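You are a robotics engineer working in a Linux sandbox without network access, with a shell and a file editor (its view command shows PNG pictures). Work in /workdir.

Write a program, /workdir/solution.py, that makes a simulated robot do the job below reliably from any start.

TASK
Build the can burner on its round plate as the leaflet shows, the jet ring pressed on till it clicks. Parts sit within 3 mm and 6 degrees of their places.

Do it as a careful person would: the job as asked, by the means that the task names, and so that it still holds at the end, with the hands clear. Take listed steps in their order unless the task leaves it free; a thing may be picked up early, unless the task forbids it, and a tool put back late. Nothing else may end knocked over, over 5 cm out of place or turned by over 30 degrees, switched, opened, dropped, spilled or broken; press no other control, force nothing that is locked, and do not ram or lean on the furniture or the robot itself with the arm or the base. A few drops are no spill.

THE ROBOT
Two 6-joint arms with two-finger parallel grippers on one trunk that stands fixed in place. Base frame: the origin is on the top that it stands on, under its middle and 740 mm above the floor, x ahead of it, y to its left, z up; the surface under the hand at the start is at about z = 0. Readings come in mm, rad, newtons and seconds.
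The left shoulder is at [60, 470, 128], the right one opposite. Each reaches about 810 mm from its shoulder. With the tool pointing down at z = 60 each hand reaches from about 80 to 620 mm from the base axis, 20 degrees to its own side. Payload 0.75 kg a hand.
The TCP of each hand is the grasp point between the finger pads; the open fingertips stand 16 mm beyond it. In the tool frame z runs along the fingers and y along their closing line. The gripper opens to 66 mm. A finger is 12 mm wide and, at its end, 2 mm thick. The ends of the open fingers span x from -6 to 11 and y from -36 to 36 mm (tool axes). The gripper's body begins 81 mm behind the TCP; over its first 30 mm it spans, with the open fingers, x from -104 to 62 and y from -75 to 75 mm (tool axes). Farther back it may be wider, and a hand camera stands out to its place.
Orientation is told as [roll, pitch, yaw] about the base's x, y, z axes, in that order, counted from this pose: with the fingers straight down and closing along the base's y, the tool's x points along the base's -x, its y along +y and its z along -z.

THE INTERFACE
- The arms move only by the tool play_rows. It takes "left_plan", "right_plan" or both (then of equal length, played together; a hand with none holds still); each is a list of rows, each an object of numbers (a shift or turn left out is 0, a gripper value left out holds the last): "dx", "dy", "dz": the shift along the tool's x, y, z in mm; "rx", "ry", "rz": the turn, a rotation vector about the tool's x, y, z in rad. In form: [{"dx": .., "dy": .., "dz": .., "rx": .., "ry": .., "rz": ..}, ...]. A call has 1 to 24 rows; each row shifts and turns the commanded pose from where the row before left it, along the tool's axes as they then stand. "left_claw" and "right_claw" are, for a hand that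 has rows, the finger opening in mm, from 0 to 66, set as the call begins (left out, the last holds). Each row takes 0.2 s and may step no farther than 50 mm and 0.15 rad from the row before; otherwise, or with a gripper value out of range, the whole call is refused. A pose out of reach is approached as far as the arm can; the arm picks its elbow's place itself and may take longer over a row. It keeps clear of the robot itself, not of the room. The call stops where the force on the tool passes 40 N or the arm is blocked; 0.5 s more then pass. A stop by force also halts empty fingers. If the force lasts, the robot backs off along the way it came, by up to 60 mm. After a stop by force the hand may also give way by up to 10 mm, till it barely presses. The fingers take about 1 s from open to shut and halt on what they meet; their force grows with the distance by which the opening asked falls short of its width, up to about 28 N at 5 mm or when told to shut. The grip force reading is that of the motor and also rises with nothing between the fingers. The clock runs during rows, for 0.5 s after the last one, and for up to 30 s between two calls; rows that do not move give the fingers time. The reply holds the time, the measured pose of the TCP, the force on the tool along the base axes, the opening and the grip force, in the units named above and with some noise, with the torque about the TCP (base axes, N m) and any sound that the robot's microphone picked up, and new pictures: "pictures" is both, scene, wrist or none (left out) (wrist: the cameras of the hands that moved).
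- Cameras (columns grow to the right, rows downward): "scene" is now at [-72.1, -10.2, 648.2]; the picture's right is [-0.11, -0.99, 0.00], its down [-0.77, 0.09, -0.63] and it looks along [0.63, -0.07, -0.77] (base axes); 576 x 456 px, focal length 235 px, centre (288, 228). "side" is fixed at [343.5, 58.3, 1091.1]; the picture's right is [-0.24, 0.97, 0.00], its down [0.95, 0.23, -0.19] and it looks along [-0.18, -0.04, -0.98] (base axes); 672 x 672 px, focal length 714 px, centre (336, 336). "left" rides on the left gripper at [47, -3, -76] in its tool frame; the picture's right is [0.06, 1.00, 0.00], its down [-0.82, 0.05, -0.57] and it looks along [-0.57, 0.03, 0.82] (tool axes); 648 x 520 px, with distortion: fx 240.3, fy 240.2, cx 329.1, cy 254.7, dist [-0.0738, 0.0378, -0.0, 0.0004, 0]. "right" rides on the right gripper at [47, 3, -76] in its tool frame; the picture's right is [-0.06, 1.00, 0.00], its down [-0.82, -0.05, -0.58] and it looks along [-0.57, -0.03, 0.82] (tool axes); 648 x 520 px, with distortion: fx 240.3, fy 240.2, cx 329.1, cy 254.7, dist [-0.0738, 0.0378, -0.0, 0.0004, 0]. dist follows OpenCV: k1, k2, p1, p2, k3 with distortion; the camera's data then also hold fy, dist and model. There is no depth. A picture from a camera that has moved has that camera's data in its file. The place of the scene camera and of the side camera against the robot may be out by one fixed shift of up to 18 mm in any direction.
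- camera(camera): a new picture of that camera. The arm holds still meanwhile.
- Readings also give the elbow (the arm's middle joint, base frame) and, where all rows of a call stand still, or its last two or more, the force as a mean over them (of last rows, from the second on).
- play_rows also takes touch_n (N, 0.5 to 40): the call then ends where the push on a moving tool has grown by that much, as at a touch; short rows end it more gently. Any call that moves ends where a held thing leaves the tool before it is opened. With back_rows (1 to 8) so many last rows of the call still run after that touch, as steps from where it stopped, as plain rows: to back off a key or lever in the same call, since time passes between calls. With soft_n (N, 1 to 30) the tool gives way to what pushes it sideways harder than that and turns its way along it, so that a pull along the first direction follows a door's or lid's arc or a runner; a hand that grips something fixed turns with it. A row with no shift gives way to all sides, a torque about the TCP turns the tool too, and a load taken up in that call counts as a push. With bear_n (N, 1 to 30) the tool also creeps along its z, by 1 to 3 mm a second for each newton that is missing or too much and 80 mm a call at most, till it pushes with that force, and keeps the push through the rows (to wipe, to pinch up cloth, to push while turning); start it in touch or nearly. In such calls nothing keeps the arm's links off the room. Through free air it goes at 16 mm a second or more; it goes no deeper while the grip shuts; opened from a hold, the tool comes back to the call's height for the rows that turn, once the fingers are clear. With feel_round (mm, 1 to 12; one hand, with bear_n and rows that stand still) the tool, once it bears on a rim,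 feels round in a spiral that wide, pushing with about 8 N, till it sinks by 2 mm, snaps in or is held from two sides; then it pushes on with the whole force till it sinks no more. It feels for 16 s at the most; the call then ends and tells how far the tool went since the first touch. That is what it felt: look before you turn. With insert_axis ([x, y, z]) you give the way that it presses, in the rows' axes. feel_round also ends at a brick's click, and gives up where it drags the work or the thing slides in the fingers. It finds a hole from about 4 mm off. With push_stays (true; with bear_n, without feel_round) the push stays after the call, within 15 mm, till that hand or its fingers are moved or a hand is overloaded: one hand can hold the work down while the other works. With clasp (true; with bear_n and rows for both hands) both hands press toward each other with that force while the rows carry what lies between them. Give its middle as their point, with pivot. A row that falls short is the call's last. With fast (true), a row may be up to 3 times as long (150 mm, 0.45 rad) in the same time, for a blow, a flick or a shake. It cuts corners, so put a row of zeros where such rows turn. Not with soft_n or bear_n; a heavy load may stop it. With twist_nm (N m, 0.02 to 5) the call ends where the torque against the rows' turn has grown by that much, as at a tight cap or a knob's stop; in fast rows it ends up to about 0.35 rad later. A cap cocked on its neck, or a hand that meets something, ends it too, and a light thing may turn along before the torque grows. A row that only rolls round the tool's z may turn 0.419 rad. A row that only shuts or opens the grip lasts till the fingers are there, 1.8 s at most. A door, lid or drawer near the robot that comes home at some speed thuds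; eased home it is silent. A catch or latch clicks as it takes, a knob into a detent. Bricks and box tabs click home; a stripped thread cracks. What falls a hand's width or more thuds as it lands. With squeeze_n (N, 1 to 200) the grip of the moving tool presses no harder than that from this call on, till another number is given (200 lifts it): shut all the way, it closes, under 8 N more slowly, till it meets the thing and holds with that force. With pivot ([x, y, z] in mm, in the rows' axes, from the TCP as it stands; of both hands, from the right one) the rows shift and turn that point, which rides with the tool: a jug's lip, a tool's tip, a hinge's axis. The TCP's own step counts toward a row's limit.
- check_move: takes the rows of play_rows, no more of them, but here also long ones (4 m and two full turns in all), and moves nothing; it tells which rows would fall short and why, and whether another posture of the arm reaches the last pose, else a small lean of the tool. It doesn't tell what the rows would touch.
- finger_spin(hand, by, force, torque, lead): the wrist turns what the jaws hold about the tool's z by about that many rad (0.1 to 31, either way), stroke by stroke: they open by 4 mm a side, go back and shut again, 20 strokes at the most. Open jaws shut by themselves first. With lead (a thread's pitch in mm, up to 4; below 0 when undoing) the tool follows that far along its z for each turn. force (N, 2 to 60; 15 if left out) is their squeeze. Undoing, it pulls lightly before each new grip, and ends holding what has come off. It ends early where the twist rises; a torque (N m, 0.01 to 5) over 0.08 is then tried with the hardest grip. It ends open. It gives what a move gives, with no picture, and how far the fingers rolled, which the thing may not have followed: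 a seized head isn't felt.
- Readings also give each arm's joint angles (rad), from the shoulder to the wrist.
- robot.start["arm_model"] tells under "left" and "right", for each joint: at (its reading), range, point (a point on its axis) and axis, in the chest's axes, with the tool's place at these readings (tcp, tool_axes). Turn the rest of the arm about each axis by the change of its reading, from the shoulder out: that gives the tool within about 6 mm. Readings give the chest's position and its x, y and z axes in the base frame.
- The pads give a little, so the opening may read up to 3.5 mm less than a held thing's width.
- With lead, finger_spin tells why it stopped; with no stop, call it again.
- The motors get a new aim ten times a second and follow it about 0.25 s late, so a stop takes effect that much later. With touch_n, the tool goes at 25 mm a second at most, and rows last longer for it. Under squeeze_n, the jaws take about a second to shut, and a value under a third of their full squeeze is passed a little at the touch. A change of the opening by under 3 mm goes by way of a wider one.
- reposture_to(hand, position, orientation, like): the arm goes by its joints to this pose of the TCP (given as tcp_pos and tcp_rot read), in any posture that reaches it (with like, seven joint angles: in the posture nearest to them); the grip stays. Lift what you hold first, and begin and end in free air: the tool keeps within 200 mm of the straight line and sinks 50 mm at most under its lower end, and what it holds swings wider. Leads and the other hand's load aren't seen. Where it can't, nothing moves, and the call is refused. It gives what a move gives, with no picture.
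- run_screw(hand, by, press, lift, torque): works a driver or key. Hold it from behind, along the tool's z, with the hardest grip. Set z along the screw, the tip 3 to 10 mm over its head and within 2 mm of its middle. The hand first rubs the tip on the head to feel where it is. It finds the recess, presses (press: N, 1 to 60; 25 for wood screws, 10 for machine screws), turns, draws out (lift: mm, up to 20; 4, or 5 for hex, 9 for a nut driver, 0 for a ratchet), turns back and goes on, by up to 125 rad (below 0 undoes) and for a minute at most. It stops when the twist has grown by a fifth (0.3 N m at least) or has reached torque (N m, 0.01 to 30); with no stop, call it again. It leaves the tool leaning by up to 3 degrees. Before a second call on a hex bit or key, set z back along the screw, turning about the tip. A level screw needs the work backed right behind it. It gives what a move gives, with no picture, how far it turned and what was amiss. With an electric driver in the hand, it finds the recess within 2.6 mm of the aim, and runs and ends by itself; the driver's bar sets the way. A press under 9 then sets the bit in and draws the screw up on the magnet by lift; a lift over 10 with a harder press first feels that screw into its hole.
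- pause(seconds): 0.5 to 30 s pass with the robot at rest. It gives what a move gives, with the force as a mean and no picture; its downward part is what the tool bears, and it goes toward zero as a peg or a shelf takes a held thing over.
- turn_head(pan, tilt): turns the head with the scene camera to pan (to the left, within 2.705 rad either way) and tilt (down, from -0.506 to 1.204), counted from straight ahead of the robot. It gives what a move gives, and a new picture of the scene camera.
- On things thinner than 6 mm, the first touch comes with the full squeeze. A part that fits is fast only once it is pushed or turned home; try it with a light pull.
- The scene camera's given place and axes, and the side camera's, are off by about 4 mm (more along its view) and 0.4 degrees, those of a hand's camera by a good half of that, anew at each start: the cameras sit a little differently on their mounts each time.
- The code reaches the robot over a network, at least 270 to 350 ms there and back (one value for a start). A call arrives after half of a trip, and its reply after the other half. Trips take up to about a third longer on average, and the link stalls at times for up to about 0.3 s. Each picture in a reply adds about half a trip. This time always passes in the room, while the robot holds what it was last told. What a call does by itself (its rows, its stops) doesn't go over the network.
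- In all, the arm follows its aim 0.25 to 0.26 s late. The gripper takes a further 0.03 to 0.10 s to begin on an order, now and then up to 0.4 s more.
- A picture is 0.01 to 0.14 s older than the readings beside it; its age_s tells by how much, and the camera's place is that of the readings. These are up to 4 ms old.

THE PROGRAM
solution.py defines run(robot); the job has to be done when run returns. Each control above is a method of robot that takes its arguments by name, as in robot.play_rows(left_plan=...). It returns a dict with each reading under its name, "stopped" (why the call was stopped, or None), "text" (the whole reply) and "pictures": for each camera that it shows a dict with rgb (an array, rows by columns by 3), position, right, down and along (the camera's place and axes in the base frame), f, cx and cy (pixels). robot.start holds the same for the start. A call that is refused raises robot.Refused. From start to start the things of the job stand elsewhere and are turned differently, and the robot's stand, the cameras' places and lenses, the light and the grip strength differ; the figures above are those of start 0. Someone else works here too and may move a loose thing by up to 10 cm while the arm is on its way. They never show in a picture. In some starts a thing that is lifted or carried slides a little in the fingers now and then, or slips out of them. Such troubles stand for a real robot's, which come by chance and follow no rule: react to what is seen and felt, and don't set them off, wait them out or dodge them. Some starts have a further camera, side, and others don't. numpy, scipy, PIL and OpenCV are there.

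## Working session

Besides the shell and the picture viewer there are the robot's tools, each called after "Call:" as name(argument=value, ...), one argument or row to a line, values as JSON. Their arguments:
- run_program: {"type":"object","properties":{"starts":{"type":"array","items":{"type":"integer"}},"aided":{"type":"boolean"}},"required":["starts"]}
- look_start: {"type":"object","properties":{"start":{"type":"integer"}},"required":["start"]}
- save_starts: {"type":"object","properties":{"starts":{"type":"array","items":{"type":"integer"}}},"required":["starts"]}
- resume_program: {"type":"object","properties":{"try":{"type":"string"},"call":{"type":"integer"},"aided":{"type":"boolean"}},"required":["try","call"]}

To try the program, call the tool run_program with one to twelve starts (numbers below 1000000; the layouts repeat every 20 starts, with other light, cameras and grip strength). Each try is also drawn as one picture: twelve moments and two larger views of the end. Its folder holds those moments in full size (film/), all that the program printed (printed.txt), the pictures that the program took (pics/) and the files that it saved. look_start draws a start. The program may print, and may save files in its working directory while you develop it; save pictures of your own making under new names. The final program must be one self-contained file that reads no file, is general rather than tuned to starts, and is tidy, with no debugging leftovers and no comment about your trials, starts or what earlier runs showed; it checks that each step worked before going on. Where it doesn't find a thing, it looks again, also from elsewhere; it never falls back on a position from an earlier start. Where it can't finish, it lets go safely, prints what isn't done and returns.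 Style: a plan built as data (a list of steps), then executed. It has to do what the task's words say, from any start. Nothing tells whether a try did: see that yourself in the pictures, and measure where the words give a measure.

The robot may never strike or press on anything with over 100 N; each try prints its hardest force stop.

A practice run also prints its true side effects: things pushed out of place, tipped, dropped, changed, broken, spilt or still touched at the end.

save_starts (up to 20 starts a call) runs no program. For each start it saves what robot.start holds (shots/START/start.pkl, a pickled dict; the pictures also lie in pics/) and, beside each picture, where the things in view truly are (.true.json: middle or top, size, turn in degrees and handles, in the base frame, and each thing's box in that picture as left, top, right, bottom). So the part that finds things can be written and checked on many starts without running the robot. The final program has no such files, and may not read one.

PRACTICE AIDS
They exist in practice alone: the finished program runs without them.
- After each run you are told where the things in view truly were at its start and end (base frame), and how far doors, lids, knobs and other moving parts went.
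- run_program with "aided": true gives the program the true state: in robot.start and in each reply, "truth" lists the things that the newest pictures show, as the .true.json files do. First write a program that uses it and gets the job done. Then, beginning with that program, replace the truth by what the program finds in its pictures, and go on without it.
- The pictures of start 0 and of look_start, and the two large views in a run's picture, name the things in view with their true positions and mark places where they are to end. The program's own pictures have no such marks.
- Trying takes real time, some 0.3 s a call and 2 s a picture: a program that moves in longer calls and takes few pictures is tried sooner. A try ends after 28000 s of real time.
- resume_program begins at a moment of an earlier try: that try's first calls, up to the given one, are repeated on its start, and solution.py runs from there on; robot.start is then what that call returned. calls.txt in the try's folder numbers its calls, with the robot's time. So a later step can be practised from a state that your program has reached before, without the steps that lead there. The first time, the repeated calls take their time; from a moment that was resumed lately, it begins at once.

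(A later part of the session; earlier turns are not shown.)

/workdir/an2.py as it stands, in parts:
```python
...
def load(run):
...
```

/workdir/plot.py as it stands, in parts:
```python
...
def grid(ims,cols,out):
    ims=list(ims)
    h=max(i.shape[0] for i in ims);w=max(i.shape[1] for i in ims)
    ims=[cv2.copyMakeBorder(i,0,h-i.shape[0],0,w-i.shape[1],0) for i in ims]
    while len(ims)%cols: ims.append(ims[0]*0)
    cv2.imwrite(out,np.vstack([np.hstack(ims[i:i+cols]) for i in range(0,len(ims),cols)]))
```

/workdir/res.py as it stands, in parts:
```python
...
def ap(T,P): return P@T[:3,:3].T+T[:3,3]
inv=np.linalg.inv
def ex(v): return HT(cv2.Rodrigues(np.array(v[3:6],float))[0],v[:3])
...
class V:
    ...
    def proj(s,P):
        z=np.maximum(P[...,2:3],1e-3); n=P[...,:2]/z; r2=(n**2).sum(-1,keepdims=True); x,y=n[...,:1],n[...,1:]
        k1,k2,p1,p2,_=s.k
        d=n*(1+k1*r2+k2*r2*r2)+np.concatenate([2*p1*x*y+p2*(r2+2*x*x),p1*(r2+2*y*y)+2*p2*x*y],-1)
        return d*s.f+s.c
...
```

View /workdir/start0/pics/000_scene.png

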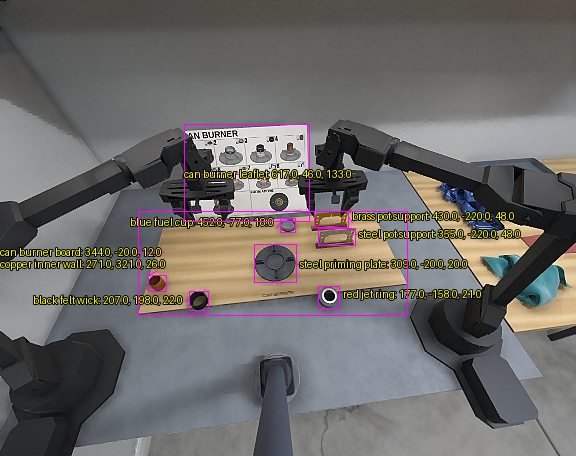

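```bash
cd /workdir && cat > st2.py <<'E'
import json,glob
for s in range(20):
    th={}
    for f in glob.glob(f'shots/{s}/pics/*.true.json'):
        for t in json.load(open(f))['things']: th[t['name']]=t
    o=[]
    for k,n in (('plate','steel priming plate'),('cup','blue fuel cup'),('wick','black felt wick'),('wall','copper inner wall'),('ring','red jet ring'),('plug','brass filler plug')):
        t=th.get(n)
        o.append('%s %s'%(k,'?' if t is None else '%d,%d,%d%s'%(*t['centre'],' t%d'%t['tilt'] if t['tilt']>2 else '')))
    print(s,' | '.join(o))
E
python3 st2.py; cat an9.py | head -90; cat an10.py | head -70
```

```text
0 plate 309,-20,20 | cup 452,-77,18 | wick 207,198,22 | wall 271,321,26 | ring 177,-158,21 t12 | plug 510,-305,11 t4
1 plate 259,30,20 | cup 385,-42,18 | wick 339,301,22 | wall 213,198,26 | ring 207,-233,24 | plug 156,10,19
2 plate 309,-20,20 | cup 176,-133,14 t13 | wick 368,143,22 | wall 150,16,18 t90 | ring 437,12,24 | plug 262,-319,19
3 plate 309,30,20 | cup 150,141,9 | wick 370,279,22 | wall 341,348,26 | ring 160,35,15 | plug 180,-110,14 t21
4 plate 309,80,20 | cup 381,365,18 | wick 440,209,22 | wall 292,331,26 | ring 181,-186,21 t14 | plug 182,-33,15 t25
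5 plate 309,-20,20 | cup 174,132,14 t12 | wick 294,317,22 | wall 217,253,26 | ring 239,-154,24 | plug 179,-23,11 t4
6 plate 309,-20,20 | cup 362,257,18 | wick 198,27,22 | wall 232,251,26 | ring 219,-162,24 | plug 443,-121,19
7 plate 259,80,20 | cup 265,358,18 | wick 332,318,22 | wall 127,54,21 t18 | ring 327,-220,24 | plug 243,-182,19
8 plate 259,80,20 | cup 311,296,18 | wick 391,276,22 | wall 379,175,26 | ring 125,116,20 t12 | plug 257,-180,19
9 plate 309,-20,20 | cup 344,210,18 | wick 219,289,22 | wall 419,212,26 | ring 137,55,15 | plug 306,-261,19
10 plate 209,30,20 | cup 229,166,18 | wick 259,299,22 | wall 117,255,26 | ring 124,-84,24 | plug 352,-23,19
11 plate 309,80,20 | cup 117,18,9 | wick 457,215,22 | wall 467,-36,26 | ring 439,132,24 | plug 231,-133,19
12 plate 259,30,20 | cup 374,37,18 | wick 342,271,22 | wall 155,46,26 | ring 441,-235,24 | plug 404,-34,19
13 plate 209,-20,20 | cup 355,177,18 | wick 108,94,22 | wall 255,98,26 | ring 115,-278,24 | plug 353,-71,19
14 plate 309,80,20 | cup 137,-107,9 | wick 455,175,22 | wall 425,14,26 | ring 202,-238,24 | plug 186,94,16 t35
15 plate 209,-20,20 | cup 341,-11,18 | wick 162,273,22 | wall 284,235,26 | ring 74,-107,20 t12 | plug 125,-260,19
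16 plate 309,80,20 | cup 421,47,18 | wick 241,354,22 | wall 181,50,22 t22 | ring 203,-202,24 | plug 298,-208,19
17 plate 309,-20,20 | cup 162,-156,9 | wick 413,154,22 | wall 206,230,26 | ring 173,18,20 t11 | plug 287,-142,19
18 plate 209,30,20 | cup 63,88,9 | wick 198,223,22 | wall 356,96,26 | ring 170,-94,24 | plug 99,-154,19
19 plate 309,80,20 | cup 142,148,9 | wick 366,275,22 | wall 237,181,26 | ring 321,-245,24 | plug 230,-227,19
from res import *
vs=pickle.load(open('v/vs3.pkl','rb'))
S=[v for v in vs if v.s==11 and v.tag=='finger' and v.side=='left']
MOUNT={'right':ex([47.1,3.05,-75.95,-0.4684,-0.4978,1.5751]),'left':ex([46.95,-2.9,-77.05,-0.4897,-0.4623,1.4597])}
ims=[]
for v in S[0],S[2],S[4]:
    v.rgb=(255*(v.rgb/255)**.6).astype(np.uint8); ims.append(draw(v,[],None,1))
for sg in (1,-1):
  for v in S[0],S[1],S[2]:
    X=MOUNT['left']@ex(v.x[6:]); print(v.claw)
    x,z=np.meshgrid(np.arange(-50,58,1/6),np.arange(-55,25,1/6))
    uv=v.proj(ap(inv(X),np.stack([x,0*x+sg*v.claw/2,z],-1))).astype(np.float32)
    im=cv2.remap(v.rgb[...,::-1].copy(),uv[...,0],uv[...,1],cv2.INTER_CUBIC)
    for a in range(-40,51,10):
        for b in range(-50,21,10): cv2.circle(im,((a+50)*6,(b+55)*6),1+2*(a==b==0),(0,0,255),-1)
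    if v is S[0] or (sg==1 and v is S[2]): ims.append(im)
grid(ims,3,'v/b.png')
from res import *
allv=pickle.load(open('v/vs3.pkl','rb'))
Xs={'left':[],'right':[]}
import glob
for f in glob.glob('runs/00[45]*/log.pkl'):
    for e in pickle.load(open(f,'rb')):
        for side in Xs:
            if side in e['r']['pictures']:
                c=e['r']['pictures'][side]; T=HT(np.array([c['right'],c['down'],c['along']]).T,c['position'])
                Xs[side].append(lg(inv(HT(rpy(e['r'][side+'_tcp_rot']),e['r'][side+'_tcp_pos']))@T))
MOUNT={s:ex(np.mean(Xs[s],0)) for s in Xs}
for s in Xs: print(s,len(Xs[s]),np.mean(Xs[s],0).round(4).tolist())
groups={}
for v in allv:
    if v.tag=='finger' and v.claw>15: groups.setdefault((v.s,v.side),[]).append(v)
del allv
for s in range(20):
    d=pickle.load(open(f'shots/{s}/start.pkl','rb'))
    for side in Xs:
        v=V(d['pictures'][side]);v.claw=d[side+'_gripper_width'];groups.setdefault((s,side),[]).insert(0,v)
g=np.array([-2.5,7.7,0.,-11.,.8,7.7,1.5,16,12.])
def mod(g,w):
    L=[]
    for s in(1,-1):
        p=lambda x,t,z:[x,s*(w/2+t),z]
        L+=[seg(p(-1.5,g[2],16),p(6.7,g[2],16),6),seg(p(g[0],g[2],16),p(g[3],g[4],-30),20),seg(p(g[5],g[6],16),p(g[7],g[8],-30),20)]
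    return cat(L)
M={k:inv(MOUNT[k[1]]) for k in groups}
sg=np.array([1.5]*3+[.004]*3)
for k in groups:
    for v in groups[k]: v.mask=v.mask*0; v.im=cv2.GaussianBlur(v.rgb.astype(np.float32),(0,0),.7)
for it,rng in enumerate((16,12,8,8,6,4,4,3,2,2,2)):
    H=np.eye(9)*.01;b=np.zeros(9);med=[]
    for k,S in groups.items():
        ms=[]
        for v in S:
            P,D,I=mod(g,v.claw);uv,n=normals(v,M[k],P,D);t,s=v.search(uv,n,rng,chan=np.minimum(v.im.max(-1),85) if rng>3 else None);ms.append((uv+t[:,None]*n,n))
        f=lambda g,Mk:np.concatenate([((v.proj(ap(Mk,mod(g,v.claw)[0]))-m[0])*m[1]).sum(1) for v,m in zip(S,ms)])
        r=f(g,M[k]);A=np.array([(f(g,ex(e*1e-4)@M[k])-r)/1e-4 for e in np.eye(6)]).T;B=np.array([(f(g+e*1e-3,M[k])-r)/1e-3 for e in np.eye(9)]).T
        w=1/(1+(r/(rng/4))**2)/(rng/4)**2/4;med.append(np.median(abs(r)))
        A=np.vstack([A,np.diag(1/sg)]);B=np.vstack([B,np.zeros((6,9))]);r=np.r_[r,lg(M[k]@MOUNT[k[1]])/sg];w=np.r_[w,np.ones(6)]
        N=A.T@(w[:,None]*A);M[k]=ex(-np.linalg.solve(N,A.T@(w*r)))@M[k]
        B=B-A@np.linalg.solve(N,A.T@(w[:,None]*B));H+=B.T@(w[:,None]*B);b+=B.T@(w*r)
    g=g-np.linalg.solve(H,b)
print(g,np.median(med),np.max(med))
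E=np.array([lg(inv(M[k]@MOUNT[k[1]])) for k in groups])*[1,1,1,57.3,57.3,57.3];print(E.mean(0),E.std(0))
for k,e in zip(groups,E):
    if k[0] in(2,6,9,11): print(k,e)
```

View /workdir/v/all_scene0.png

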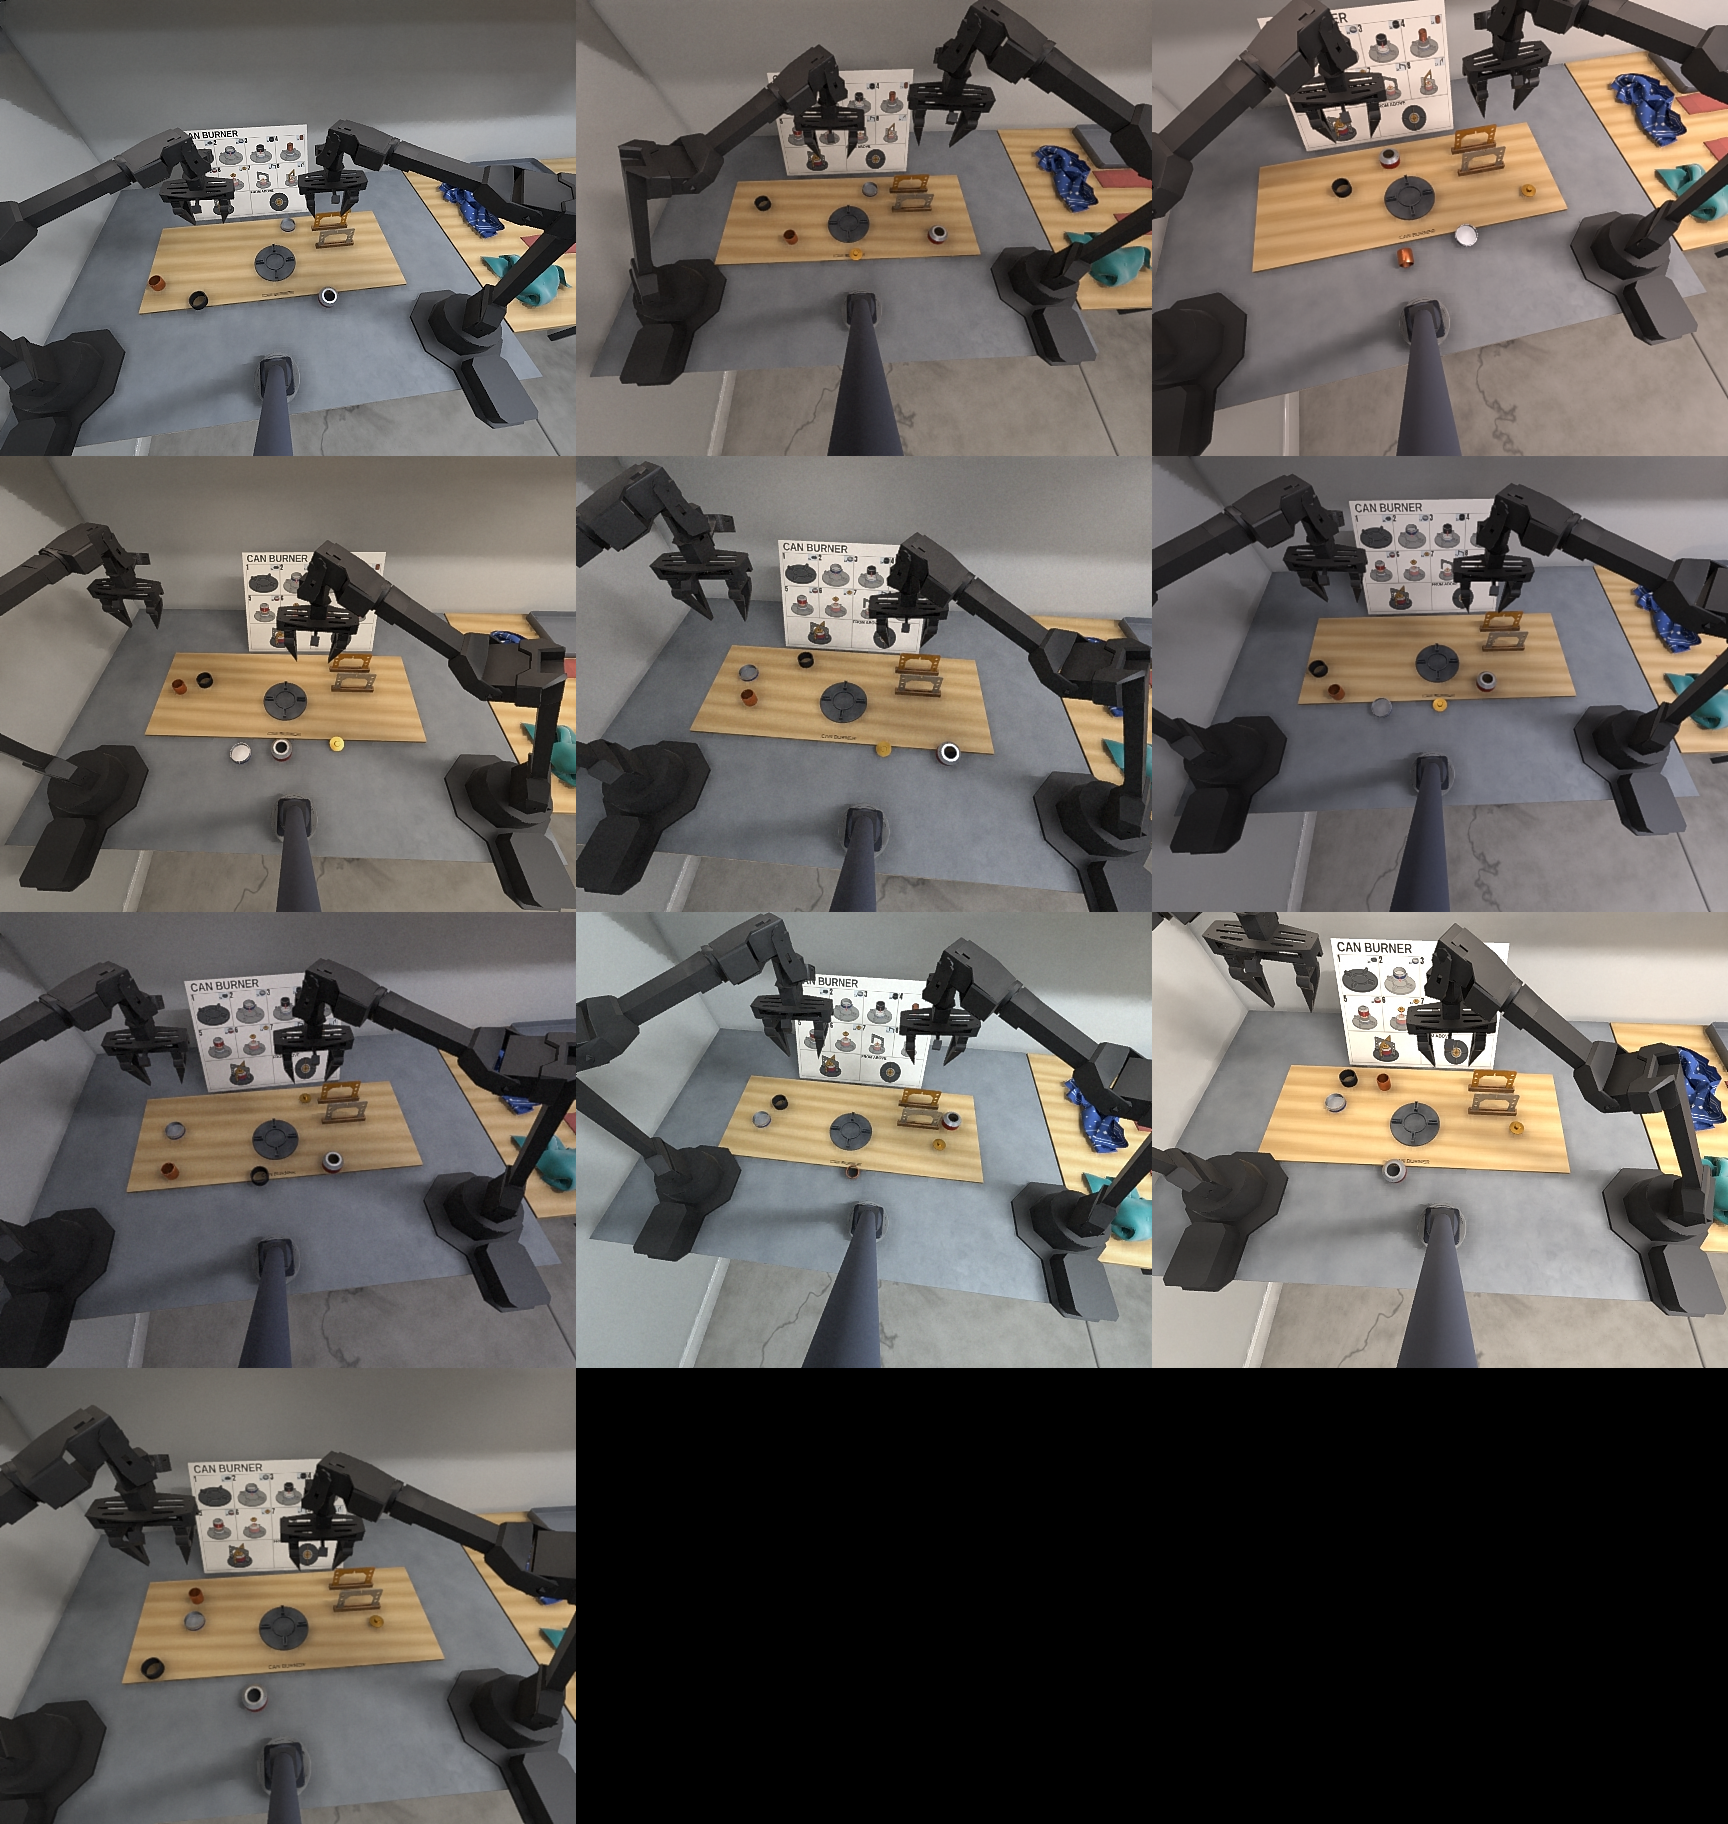

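```bash
cd /workdir && cat an7.py; echo ------; cat an8.py; python3 - <<'E'
from res import *
vs=pickle.load(open('v/vs3.pkl','rb'))
from collections import Counter
print(Counter((v.s,v.tag) for v in vs))
ims=[]
seen={}
for v in vs:
    k=v.tag; seen[k]=seen.get(k,0)+1
    if seen[k] in (2,) : ims.append(v.rgb[...,::-1])
grid(ims,3,'v/a.png')
E
```

```text
from res import *
vs=pickle.load(open('v/vs3.pkl','rb'))
old=[v for v in pickle.load(open('v/vs2.pkl','rb')) if v.run=='004_start6' and v.med<.2]
# rims (r,z), fixed mask, profile builder
SH={
 'ring':(np.array([[27.5,0],[27.5,21],[20.5,30],[15.5,30]]),[(0,0),(0,1),(1,0)],lambda g:[g[0],g[1],g[2],g[3],g[3]-[0,1],g[2]-[1,1],g[1]-[1,0],g[0]-[1,0]]),
 'cup':(np.array([[26.5,1.5],[26.5,9],[25,10],[24.6,18],[24,1.5]]),[(0,0),(1,0),(3,1)],lambda g:[[0,0],[25,0],g[0],g[1],g[2],g[3],g[3]-[.4,0],g[4],[0,g[4][1]]]),
 'wall':(np.array([[17.5,1.5],[17.5,32.5],[16.2,34],[16,0]]),[(0,0),(1,0),(2,1)],lambda g:list(g)),
 'plug':(np.array([[18.5,6],[18.5,8],[6.5,8],[6.5,19.5],[14,0]]),[(0,0),(1,0),(3,1)],lambda g:[[0,0],g[4],[15,g[0][1]],g[0],g[1],g[2],g[3],[0,g[3][1]]]),
 'wick':(np.array([[22.5,1],[22.5,25],[19.5,26],[19,0]]),[(0,0),(1,0),(2,1)],lambda g:list(g)),
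}
def solid(poly):
    m=np.zeros((400,400),np.uint8);cv2.fillPoly(m,[np.round((np.array(poly,float)+[0,2])*10).astype(np.int32)],1)
    return lambda P:m[np.clip((P[...,2]+2)*10+.5,0,399).astype(int),np.minimum(np.hypot(P[...,0],P[...,1])*10+.5,399).astype(int)]>0
mod=lambda g:cat([circ(r,z,72) for r,z in g])
ims=[]
for name,(g,fixed,prof) in SH.items():
    g=g.astype(float)
    if name=='wick':
        S=[]
        for v in old:
            v.M0=v.M@inv(v.W)@HT(np.eye(3),[198,27,9]);uv=v.proj(ap(v.M0,np.array([[0,0,13.]])))
            if v.M0[2,3]>60 and v.ok(uv,55)[0]: S.append(v)
    else:
        S=[v for v in vs if name in v.tag and v.s!=2]
        for v in S: v.M0=inv(v.C)@HT(np.eye(3),v.truth['centre'][:2]+[9])
    for v in S: v.M=v.M0; v.im=cv2.GaussianBlur(v.rgb.astype(np.float32),(0,0),0.7)
    free=[(i,j) for i in range(len(g)) for j in range(2) if (i,j) not in fixed]
    for it,rng in enumerate((14,10,7,5,4,4,3,3,2.5,2,2,1.5,1.5,1.5)):
        P,D,I=mod(g);sol=solid(prof(g))
        for v in S:
            uv,n=normals(v,v.M,P,D);v.vis=~hidden(P,inv(v.M)[:3,3],sol,70,.2,1.2);idx=np.where(v.vis&v.ok(uv))[0]
            t,s=v.search(uv[idx],n[idx],rng);k=s>1.5;v.m=(idx[k],(uv[idx]+t[:,None]*n[idx])[k],n[idx][k])
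        def f(x):
            h=g.copy()
            for (i,j),d in zip(free,x): h[i,j]+=d
            P=mod(h)[0];o=[x[:len(free)]*(100 if it<5 else 1)]
            for v,y in zip(S,x[len(free):].reshape(-1,6)):
                M=v.M@ex(y);r=((v.proj(ap(M,P[v.m[0]]))-v.m[1])*v.m[2]).sum(1);c=rng/4
                o+=[np.sign(r)*c*np.sqrt(np.log1p((r/c)**2)),lg(inv(v.M0)@M)/[3,3,3,.005,.005,.005]];v.med=np.median(abs(r))
            return np.concatenate(o)
        x=least_squares(f,np.zeros(len(free)+6*len(S)),method='lm',ftol=1e-4).x
        for (i,j),d in zip(free,x): g[i,j]+=d
        for v,y in zip(S,x[len(free):].reshape(-1,6)): v.M=v.M@ex(y)
    print(name,len(S),g.round(2).tolist(),np.array([v.med for v in S]),np.mean([lg(inv(v.M0)@v.M)[:3] for v in S],0))
    for v in S[-4:]:
        uv=v.proj(ap(v.M,mod(g)[0]))[v.vis];c=(uv.max(0)+uv.min(0))/2
        ims.append(draw(v,[(uv[::2],(0,255,0))],[c[0]-75,c[1]-70,c[0]+75,c[1]+70],2))
grid(ims,4,'v/a.png')
------
from res import *
vs=pickle.load(open('v/vs3.pkl','rb'))
ims=[]
for n,k in (('steel',6),('brass',2)):
    v=[v for v in vs if v.s==10 and n+' pot' in v.tag][k]
    c=v.truth['centre']; y,z=np.meshgrid(np.arange(66,-66,-1/7),np.arange(84,-4,-1/7))
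    uv=v.proj(ap(inv(v.C),np.stack([0*y+c[0],y+c[1],z+9],-1))).astype(np.float32)
    im=cv2.remap(v.rgb[...,::-1].copy(),uv[...,0],uv[...,1],cv2.INTER_CUBIC)
    for a in range(-60,61,10):
        for b in range(0,81,10): cv2.circle(im,((66-a)*7,(84-b)*7),1,(0,0,255),-1)
    ims.append(im)
grid(ims,2,'v/b.png')
Counter({(2, 'finger'): 10, (10, 'finger'): 10, (11, 'finger'): 10, (12, 'finger'): 10, (18, 'finger'): 10, (10, 'steel pot support'): 8, (12, 'steel pot support'): 8, (2, 'black felt wick'): 6, (10, 'brass pot support'): 6, (11, 'red jet ring'): 6, (12, 'blue fuel cup'): 6, (12, 'brass pot support'): 6, (18, 'copper inner wall'): 6, (2, 'copper inner wall'): 4, (10, 'brass filler plug'): 4})
```

View /workdir/v/a.png

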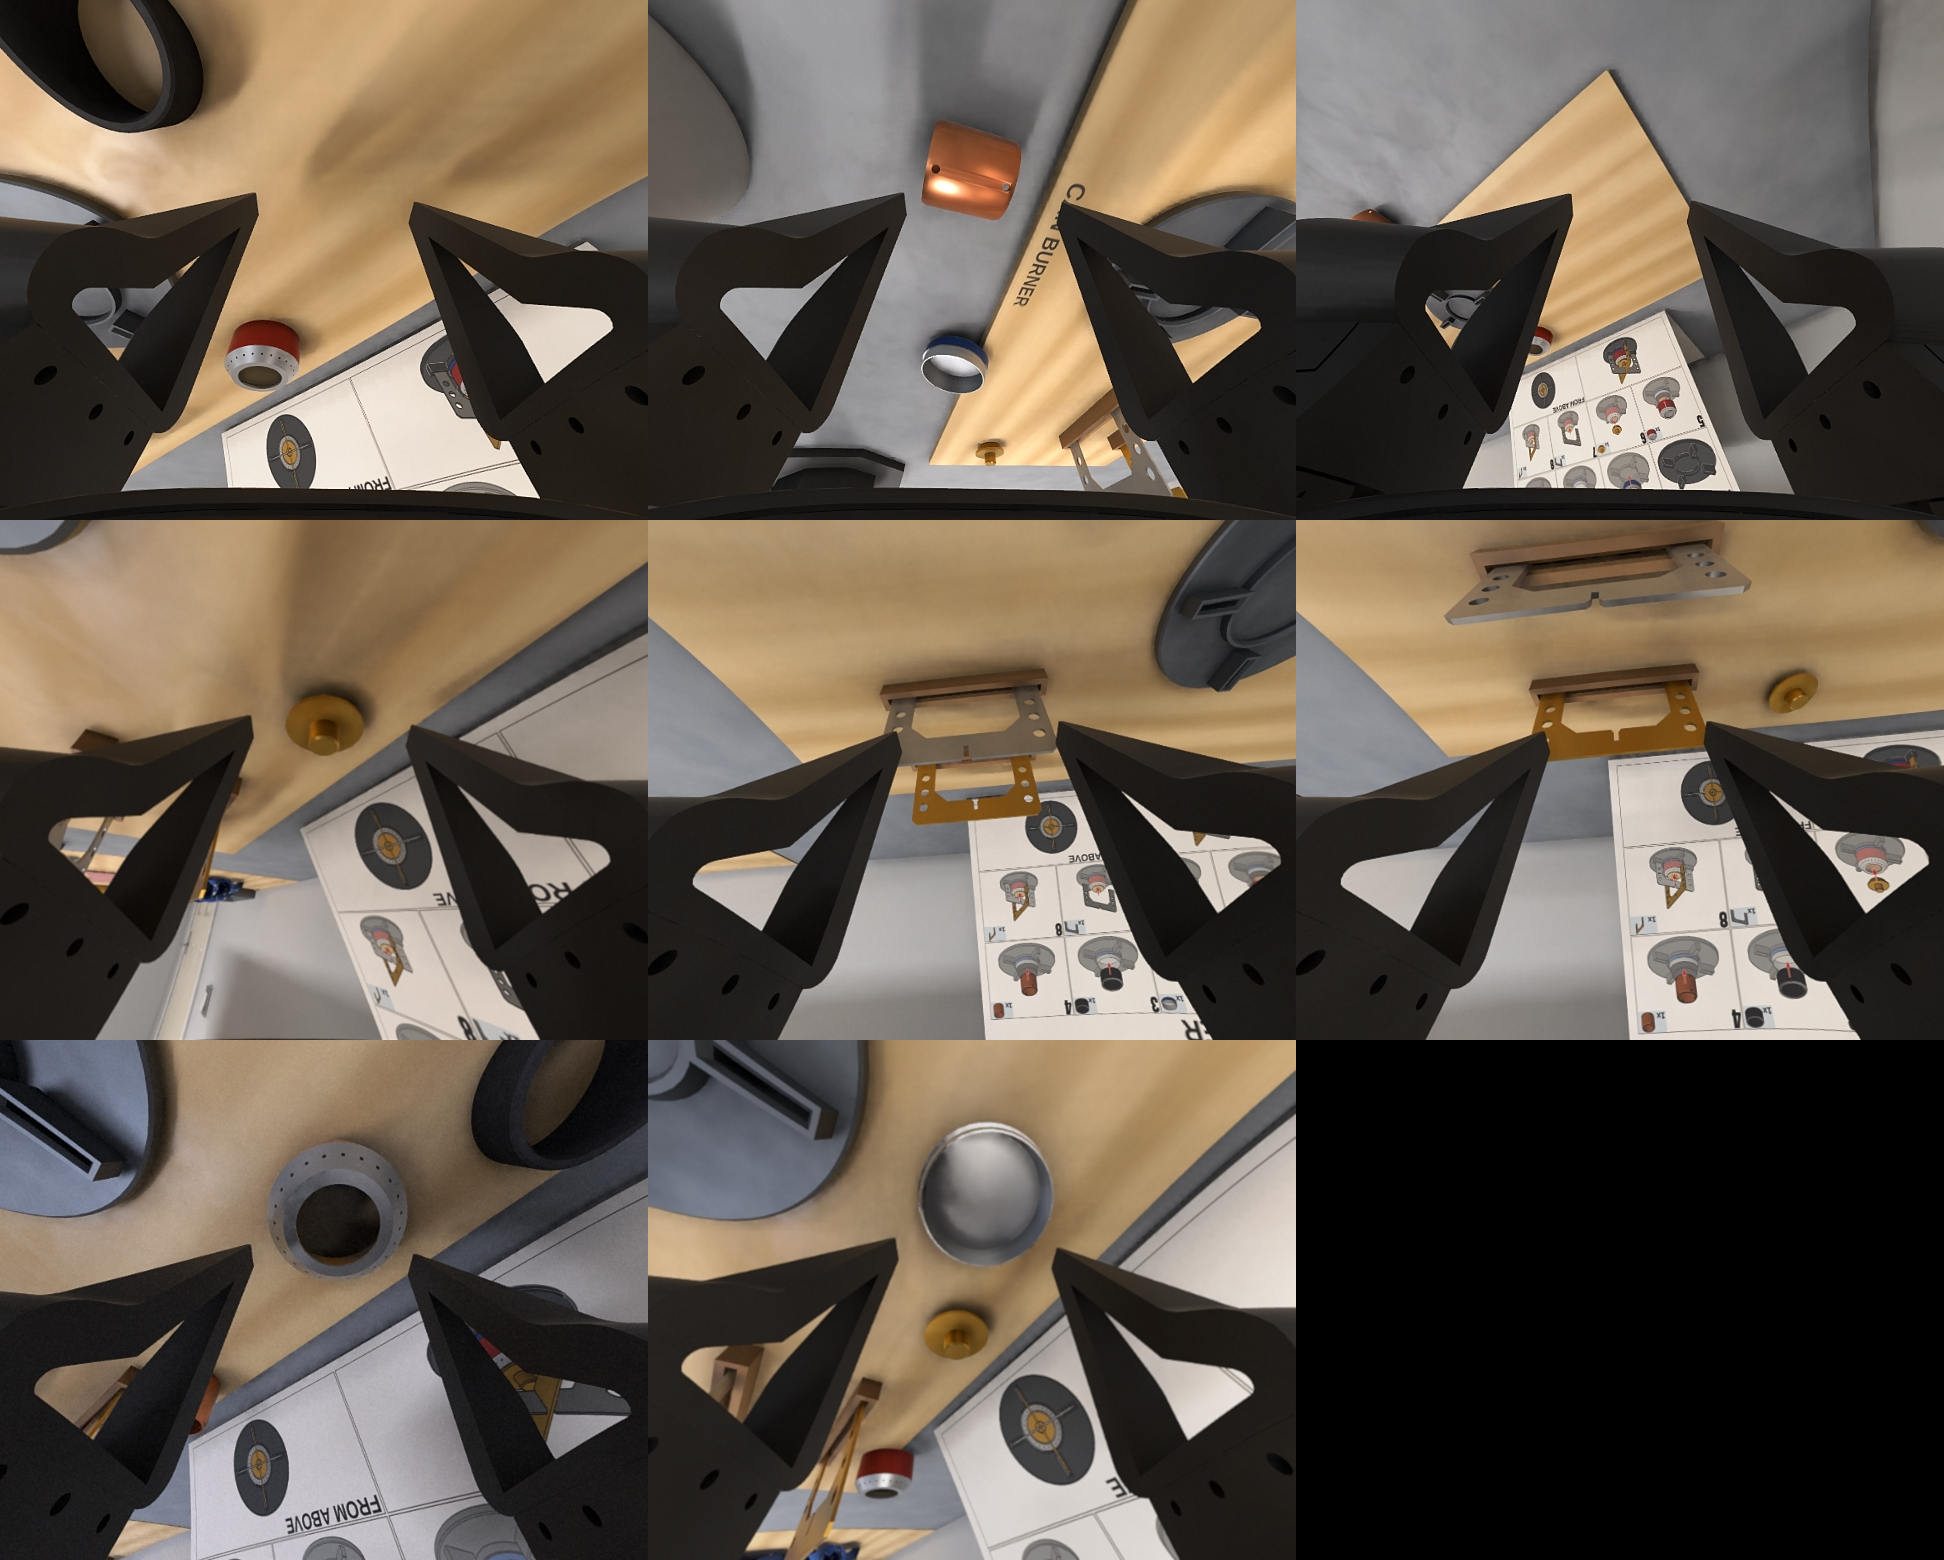

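```bash
cd /workdir && df -h . | tail -1 && mkdir -p src && cat > src/a_head.py <<'E'
"""Builds the can burner on its plate in the leaflet's order.

The head camera finds the parts roughly. Each hand's camera then measures them by
fitting their known edges, and guides every grasp and every insertion. Lengths are
in mm, angles in rad, and a pose is a 4 x 4 matrix.
"""
from dataclasses import dataclass
from itertools import product

import cv2
import numpy as np
from numpy.linalg import inv, norm
from scipy.optimize import least_squares
from scipy.spatial.transform import Rotation

DEG = np.pi / 180


class Trouble(Exception):
    """A move or a check did not come out as it should."""


# ---------------------------------------------------------------- geometry

def twist(vector):
    """The pose for a shift and a rotation vector, six numbers in all."""
    pose = np.eye(4)
    pose[:3, :3] = cv2.Rodrigues(np.array(vector[3:], float))[0]
    pose[:3, 3] = vector[:3]
    return pose


def untwist(pose):
    return np.r_[pose[:3, 3], Rotation.from_matrix(pose[:3, :3]).as_rotvec()]


def shift(x=0.0, y=0.0, z=0.0):
    return twist((x, y, z, 0, 0, 0))


def turn(x=0.0, y=0.0, z=0.0):
    return twist((0, 0, 0, x, y, z))


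def apply(pose, points):
    return points @ pose[:3, :3].T + pose[:3, 3]


def unit(vectors):
    return vectors / (norm(vectors, axis=-1, keepdims=True) + 1e-12)


def tilt_of(pose):
    return np.arccos(np.clip(pose[2, 2], -1, 1))


def yaw_of(pose):
    return np.arctan2(pose[1, 0] - pose[0, 1], pose[0, 0] + pose[1, 1])


def levelled(pose):
    return shift(*pose[:3, 3]) @ turn(z=yaw_of(pose))


def pointing(yaw, lean):
    """Fingers down, turned by yaw, their tips leaning away from the camera's side."""
    return turn(z=yaw) @ turn(y=np.pi - lean)


@dataclass
class Block:
    """An obstacle: a box that stands on its pose, widened all round by a radius."""
    pose: np.ndarray
    size: tuple
    radius: float = 0.0

    def distance(self, points):
        half = np.array(self.size) / 2
        beyond = np.abs(apply(inv(self.pose), points) - (0, 0, half[2])) - half
        aside = norm(np.maximum(beyond[:, :2], 0), axis=1) - self.radius
        return np.hypot(np.maximum(aside, 0), np.maximum(beyond[:, 2], 0))
E
cat > src/b_shapes.py <<'E'
# ---------------------------------------------------------------- shapes

def circle(radius, z, count=60):
    """Points round the z axis, each with its tangent: rows of six numbers."""
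    angle = (np.arange(count) + 0.5) * 2 * np.pi / count
    cos, sin = np.cos(angle), np.sin(angle)
    return np.c_[radius * cos, radius * sin, np.full(count, z), -sin, cos, np.zeros(count)]


def line(start, end, spacing=2.5):
    """Points between two ends, each with its tangent."""
    span = np.subtract(end, start)
    count = max(2, round(norm(span) / spacing))
    share = (np.arange(count)[:, None] + 1) / (count + 1)
    return np.c_[start + share * span, np.tile(unit(span), (count, 1))]


def sides(corners):
    return zip(corners, corners[1:] + corners[:1])


def stencil(corners):
    """A test of whether points (a >= 0, b) lie inside a polygon."""
    cells = np.zeros((1000, 1000), np.uint8)
    cv2.fillPoly(cells, [np.round(np.add(corners, (0, 1)) * 10).astype(np.int32)], 1)

    def cell(value):
        return np.clip(value * 10 + 0.5, 0, 999).astype(np.int32)

    return lambda a, b: cells[cell(b + 1), cell(a)] > 0


class Shape:
    """A rigid thing as a camera sees it. Its origin is the middle of its underside."""
    size = (0.0, 0.0, 0.0)
    radius = 0.0
    paint = ()

    def __init__(self, edges):
        self.sharp = np.vstack(edges)

    @property
    def centre(self):
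        return np.array([0, 0, self.size[2] / 2])

    def block(self, pose):
        return Block(pose, self.size, self.radius)

    def edges(self, eye):
        return self.sharp

    def solid(self, points):
        return np.zeros(points.shape[:-1], bool)

    def hides(self, points, eye):
        """Which of the points this shape hides from the eye."""
        bound = norm(np.array(self.size) / 2 + (self.radius, 0, 0))
        rays = unit(eye - points)
        nearest = ((self.centre - points) * rays).sum(1, keepdims=True)
        hidden = norm(points + nearest * rays - self.centre, axis=1) < bound
        lengths = nearest[hidden] + np.arange(-bound, bound, 0.5)
        probes = points[hidden, None] + lengths[..., None] * rays[hidden, None]
        hidden[hidden] = (self.solid(probes.astype(np.float32)) & (lengths > 1.2)).any(1)
        return hidden


class Round(Shape):
    """A turned part, given by its section (radius, z) and the corners that show as rims."""
    spins = np.arange(24) * 15 * DEG

    def __init__(self, section, rims, paint):
        super().__init__([circle(*section[i], max(36, round(section[i][0] * 2.5))) for i in rims])
        self.inside = stencil(section)
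        self.flanks = [(low, high) for low, high in sides(section)
                       if high[1] - low[1] > 5 and abs(high[0] - low[0]) < 1]
        self.radius, height = np.max(section, axis=0)
        self.size = (0, 0, height)
        self.paint = [(colour, circle(radius, z, 20)[:, :3]) for colour, radius, z in paint]

    def edges(self, eye):
        found = [self.sharp]
        for (low, high), sign in product(self.flanks, (-1, 1)):
            if low[0] < norm(eye[:2]):
                angle = np.arctan2(eye[1], eye[0]) + sign * np.arccos(low[0] / norm(eye[:2]))
                ends = [(r * np.cos(angle), r * np.sin(angle), z) for r, z in (low, high)]
                found.append(line(*ends, 1.5))
        return np.vstack(found)

    def solid(self, points):
        return self.inside(np.sqrt(points[..., 0] ** 2 + points[..., 1] ** 2) + 0.2, points[..., 2])


class Plate(Round):
    """The priming plate: a disc with a seat for the cup and four slotted blocks."""
    NEAR, FAR, HALF, TOP = 33.35, 58.65, 4.47, 20.0

    def __init__(self):
        super().__init__([(0, 0), (64, 0), (64, 5.9), (30.3, 5.9), (30.3, 9.8), (28.2, 9.8),
                          (27, 8.5), (27, 5.9), (0, 5.9)], (1, 2, 4, 5),
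                         [("slate", radius, 6) for radius in (15, 36, 46, 54, 61)])
        self.size = (0, 0, self.TOP)
        edges = []
        for inset in (1.78, 0):
            near, far, half = self.NEAR + inset, self.FAR - inset, self.HALF - inset
            corners = [(near, -half), (far, -half), (far, half), (near, half)]
            edges += [line((*a, self.TOP), (*b, self.TOP)) for a, b in sides(corners)]
        edges += [line((*corner, 6), (*corner, self.TOP)) for corner in corners]
        vectors = np.vstack(edges).reshape(-1, 3)
        self.sharp = np.vstack([self.sharp] + [apply(turn(z=k * 90 * DEG), vectors).reshape(-1, 6)
                                               for k in range(4)])

    def solid(self, points):
        x, y, z = np.abs(points[..., 0]), np.abs(points[..., 1]), points[..., 2]
        along, across = np.maximum(x, y), np.minimum(x, y)
        block = (along > self.NEAR) & (along < self.FAR) & (across < self.HALF) & (z < self.TOP)
        return block | super().solid(points)


class Support(Shape):
    """A pot support: an arch of sheet in its y-z plane, notched from above or from below."""
    size = (2.0, 110.0, 78.0)
    spins = (0.0, np.pi)

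    def __init__(self, colour, notch_up):
        arch = [(25, 58), (37, 46), (37, 0), (55, 0), (55, 74), (51, 78)]
        if notch_up:
            half = [(0, 58), *arch, (3.5, 78), (1.5, 74), (1.5, 68), (0, 68)]
        else:
            half = [(0, 68), (1.5, 68), (1.5, 62), (3.5, 58), *arch, (0, 78)]
        edges = [line((0, *a), (0, *b)) for a, b in zip(half, half[1:])]
        for z in (30, 46, 62):
            hole = circle(3.8, 0, 10)[:, [2, 0, 1, 5, 3, 4]]
            edges.append(hole * (1, 1, 1, -1, -1, -1) + (0, 46, z, 0, 0, 0))
        super().__init__(edges + [edge * (1, -1, 1, 1, 1, -1) for edge in edges])
        self.inside = stencil(half)
        spots = [(y, 68) for y in range(8, 40, 4)] + list(product((40, 46, 52), (22, 38, 54, 70)))
        self.paint = [(colour, np.array([(x, sign * y, z) for y, z in spots]))
                      for x, sign in product((-1, 1), repeat=2)]

    def edges(self, eye):
        """The outline: on the far face where the cut side shows, else on the near one."""
        outward = np.cross(self.sharp[:, 3:], (1, 0, 0))
        cut_shows = ((eye - self.sharp[:, :3]) * outward).sum(1) > 0
        edges = self.sharp.copy()
        edges[:, 0] = np.where(cut_shows, -1, 1) * np.sign(eye[0])
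        return np.vstack([edges, edges[cut_shows] * (-1, 1, 1, 1, 1, 1)])

    def solid(self, points):
        return (np.abs(points[..., 0]) < 0.999) & self.inside(np.abs(points[..., 1]), points[..., 2])


def finger_edges(opening):
    """The edges of both fingers that a hand's own camera sees, in the tool's frame."""
    ends = [((-1.5, 0, 16), (6.7, 0, 16)), ((-1.21, 0, 16), (-17.49, 4.45, -30)),
            ((8.66, 1.87, 16), (17.92, 21.68, -30))]
    return Shape([line(*(np.add(pair, (0, opening / 2, 0)) * (1, sign, 1)), 1.5)
                  for pair, sign in product(ends, (-1, 1))])


def hand_spheres(opening):
    """Spheres (x, y, z, radius) that cover the hand, in the tool's frame."""
    sections = [(16, -1.5, 9, 2, 0), (8, -4, 10, 5.5, 0), (-2, -8, 12, 10, 1), (-15, -12, 15, 15, 3),
                (-30, -17.5, 18, 22, 5), (-45, -22, 21, 40, 7), (-62, -26, 24, 42, 8)]
    fingers = [(x, sign * (opening / 2 + out), z, radius) for z, low, high, thick, radius in sections
               for x, out, sign in product((low, (low + high) / 2, high), (0, thick), (-1, 1))]
    body = product(np.linspace(-98, 56, 8), np.linspace(-69, 69, 7), (-87, -125), (12,))
    camera = product((35, 62), (-18, 0, 18), (-72,), (12,))
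    wrist = [(0, 0, -160, 55), (0, 0, -200, 55)]
    return np.array([*fingers, *body, *camera, *wrist], float)
E
python3 - <<'E'
from res import *
vs=pickle.load(open('v/vs3.pkl','rb'))
S=[v for v in vs if v.s==10 and v.tag=='finger']
M={'left':ex([46.9254,-2.8723,-77.0535,-0.4905,-0.4616,1.4596]),'right':ex([46.9365,2.9282,-75.8545,-0.4689,-0.4983,1.5743])}
ims=[]
for v in S[0],S[2],S[4],S[5],S[8],S[9]:
    im=(255*(v.rgb/255)**.6).astype(np.uint8)[...,::-1].copy()
    X=M[v.side]@ex(v.x[6:]) if hasattr(v,'x') else M[v.side]
    for sg in(1,-1):
        P=np.array([(-26,5,-58),(-17.5,3,-30),(-2,-.7,16.5),(9.5,-.7,16.5),(9.5,2.5,16.5),(19,22,-30),(24,32,-36),(25,60,-38),(-26,60,-70),(-26,10,-70)])
        P=(P+[0,v.claw/2,0])*[1,sg,1]
        uv=v.proj(ap(inv(X),P)); cv2.polylines(im,[np.round(uv).astype(np.int32)],True,(0,255,0))
    ims.append(im)
grid(ims,3,'v/a.png')
E
```

```text
/dev/vda        252G  2.6G   79G   4% /
```

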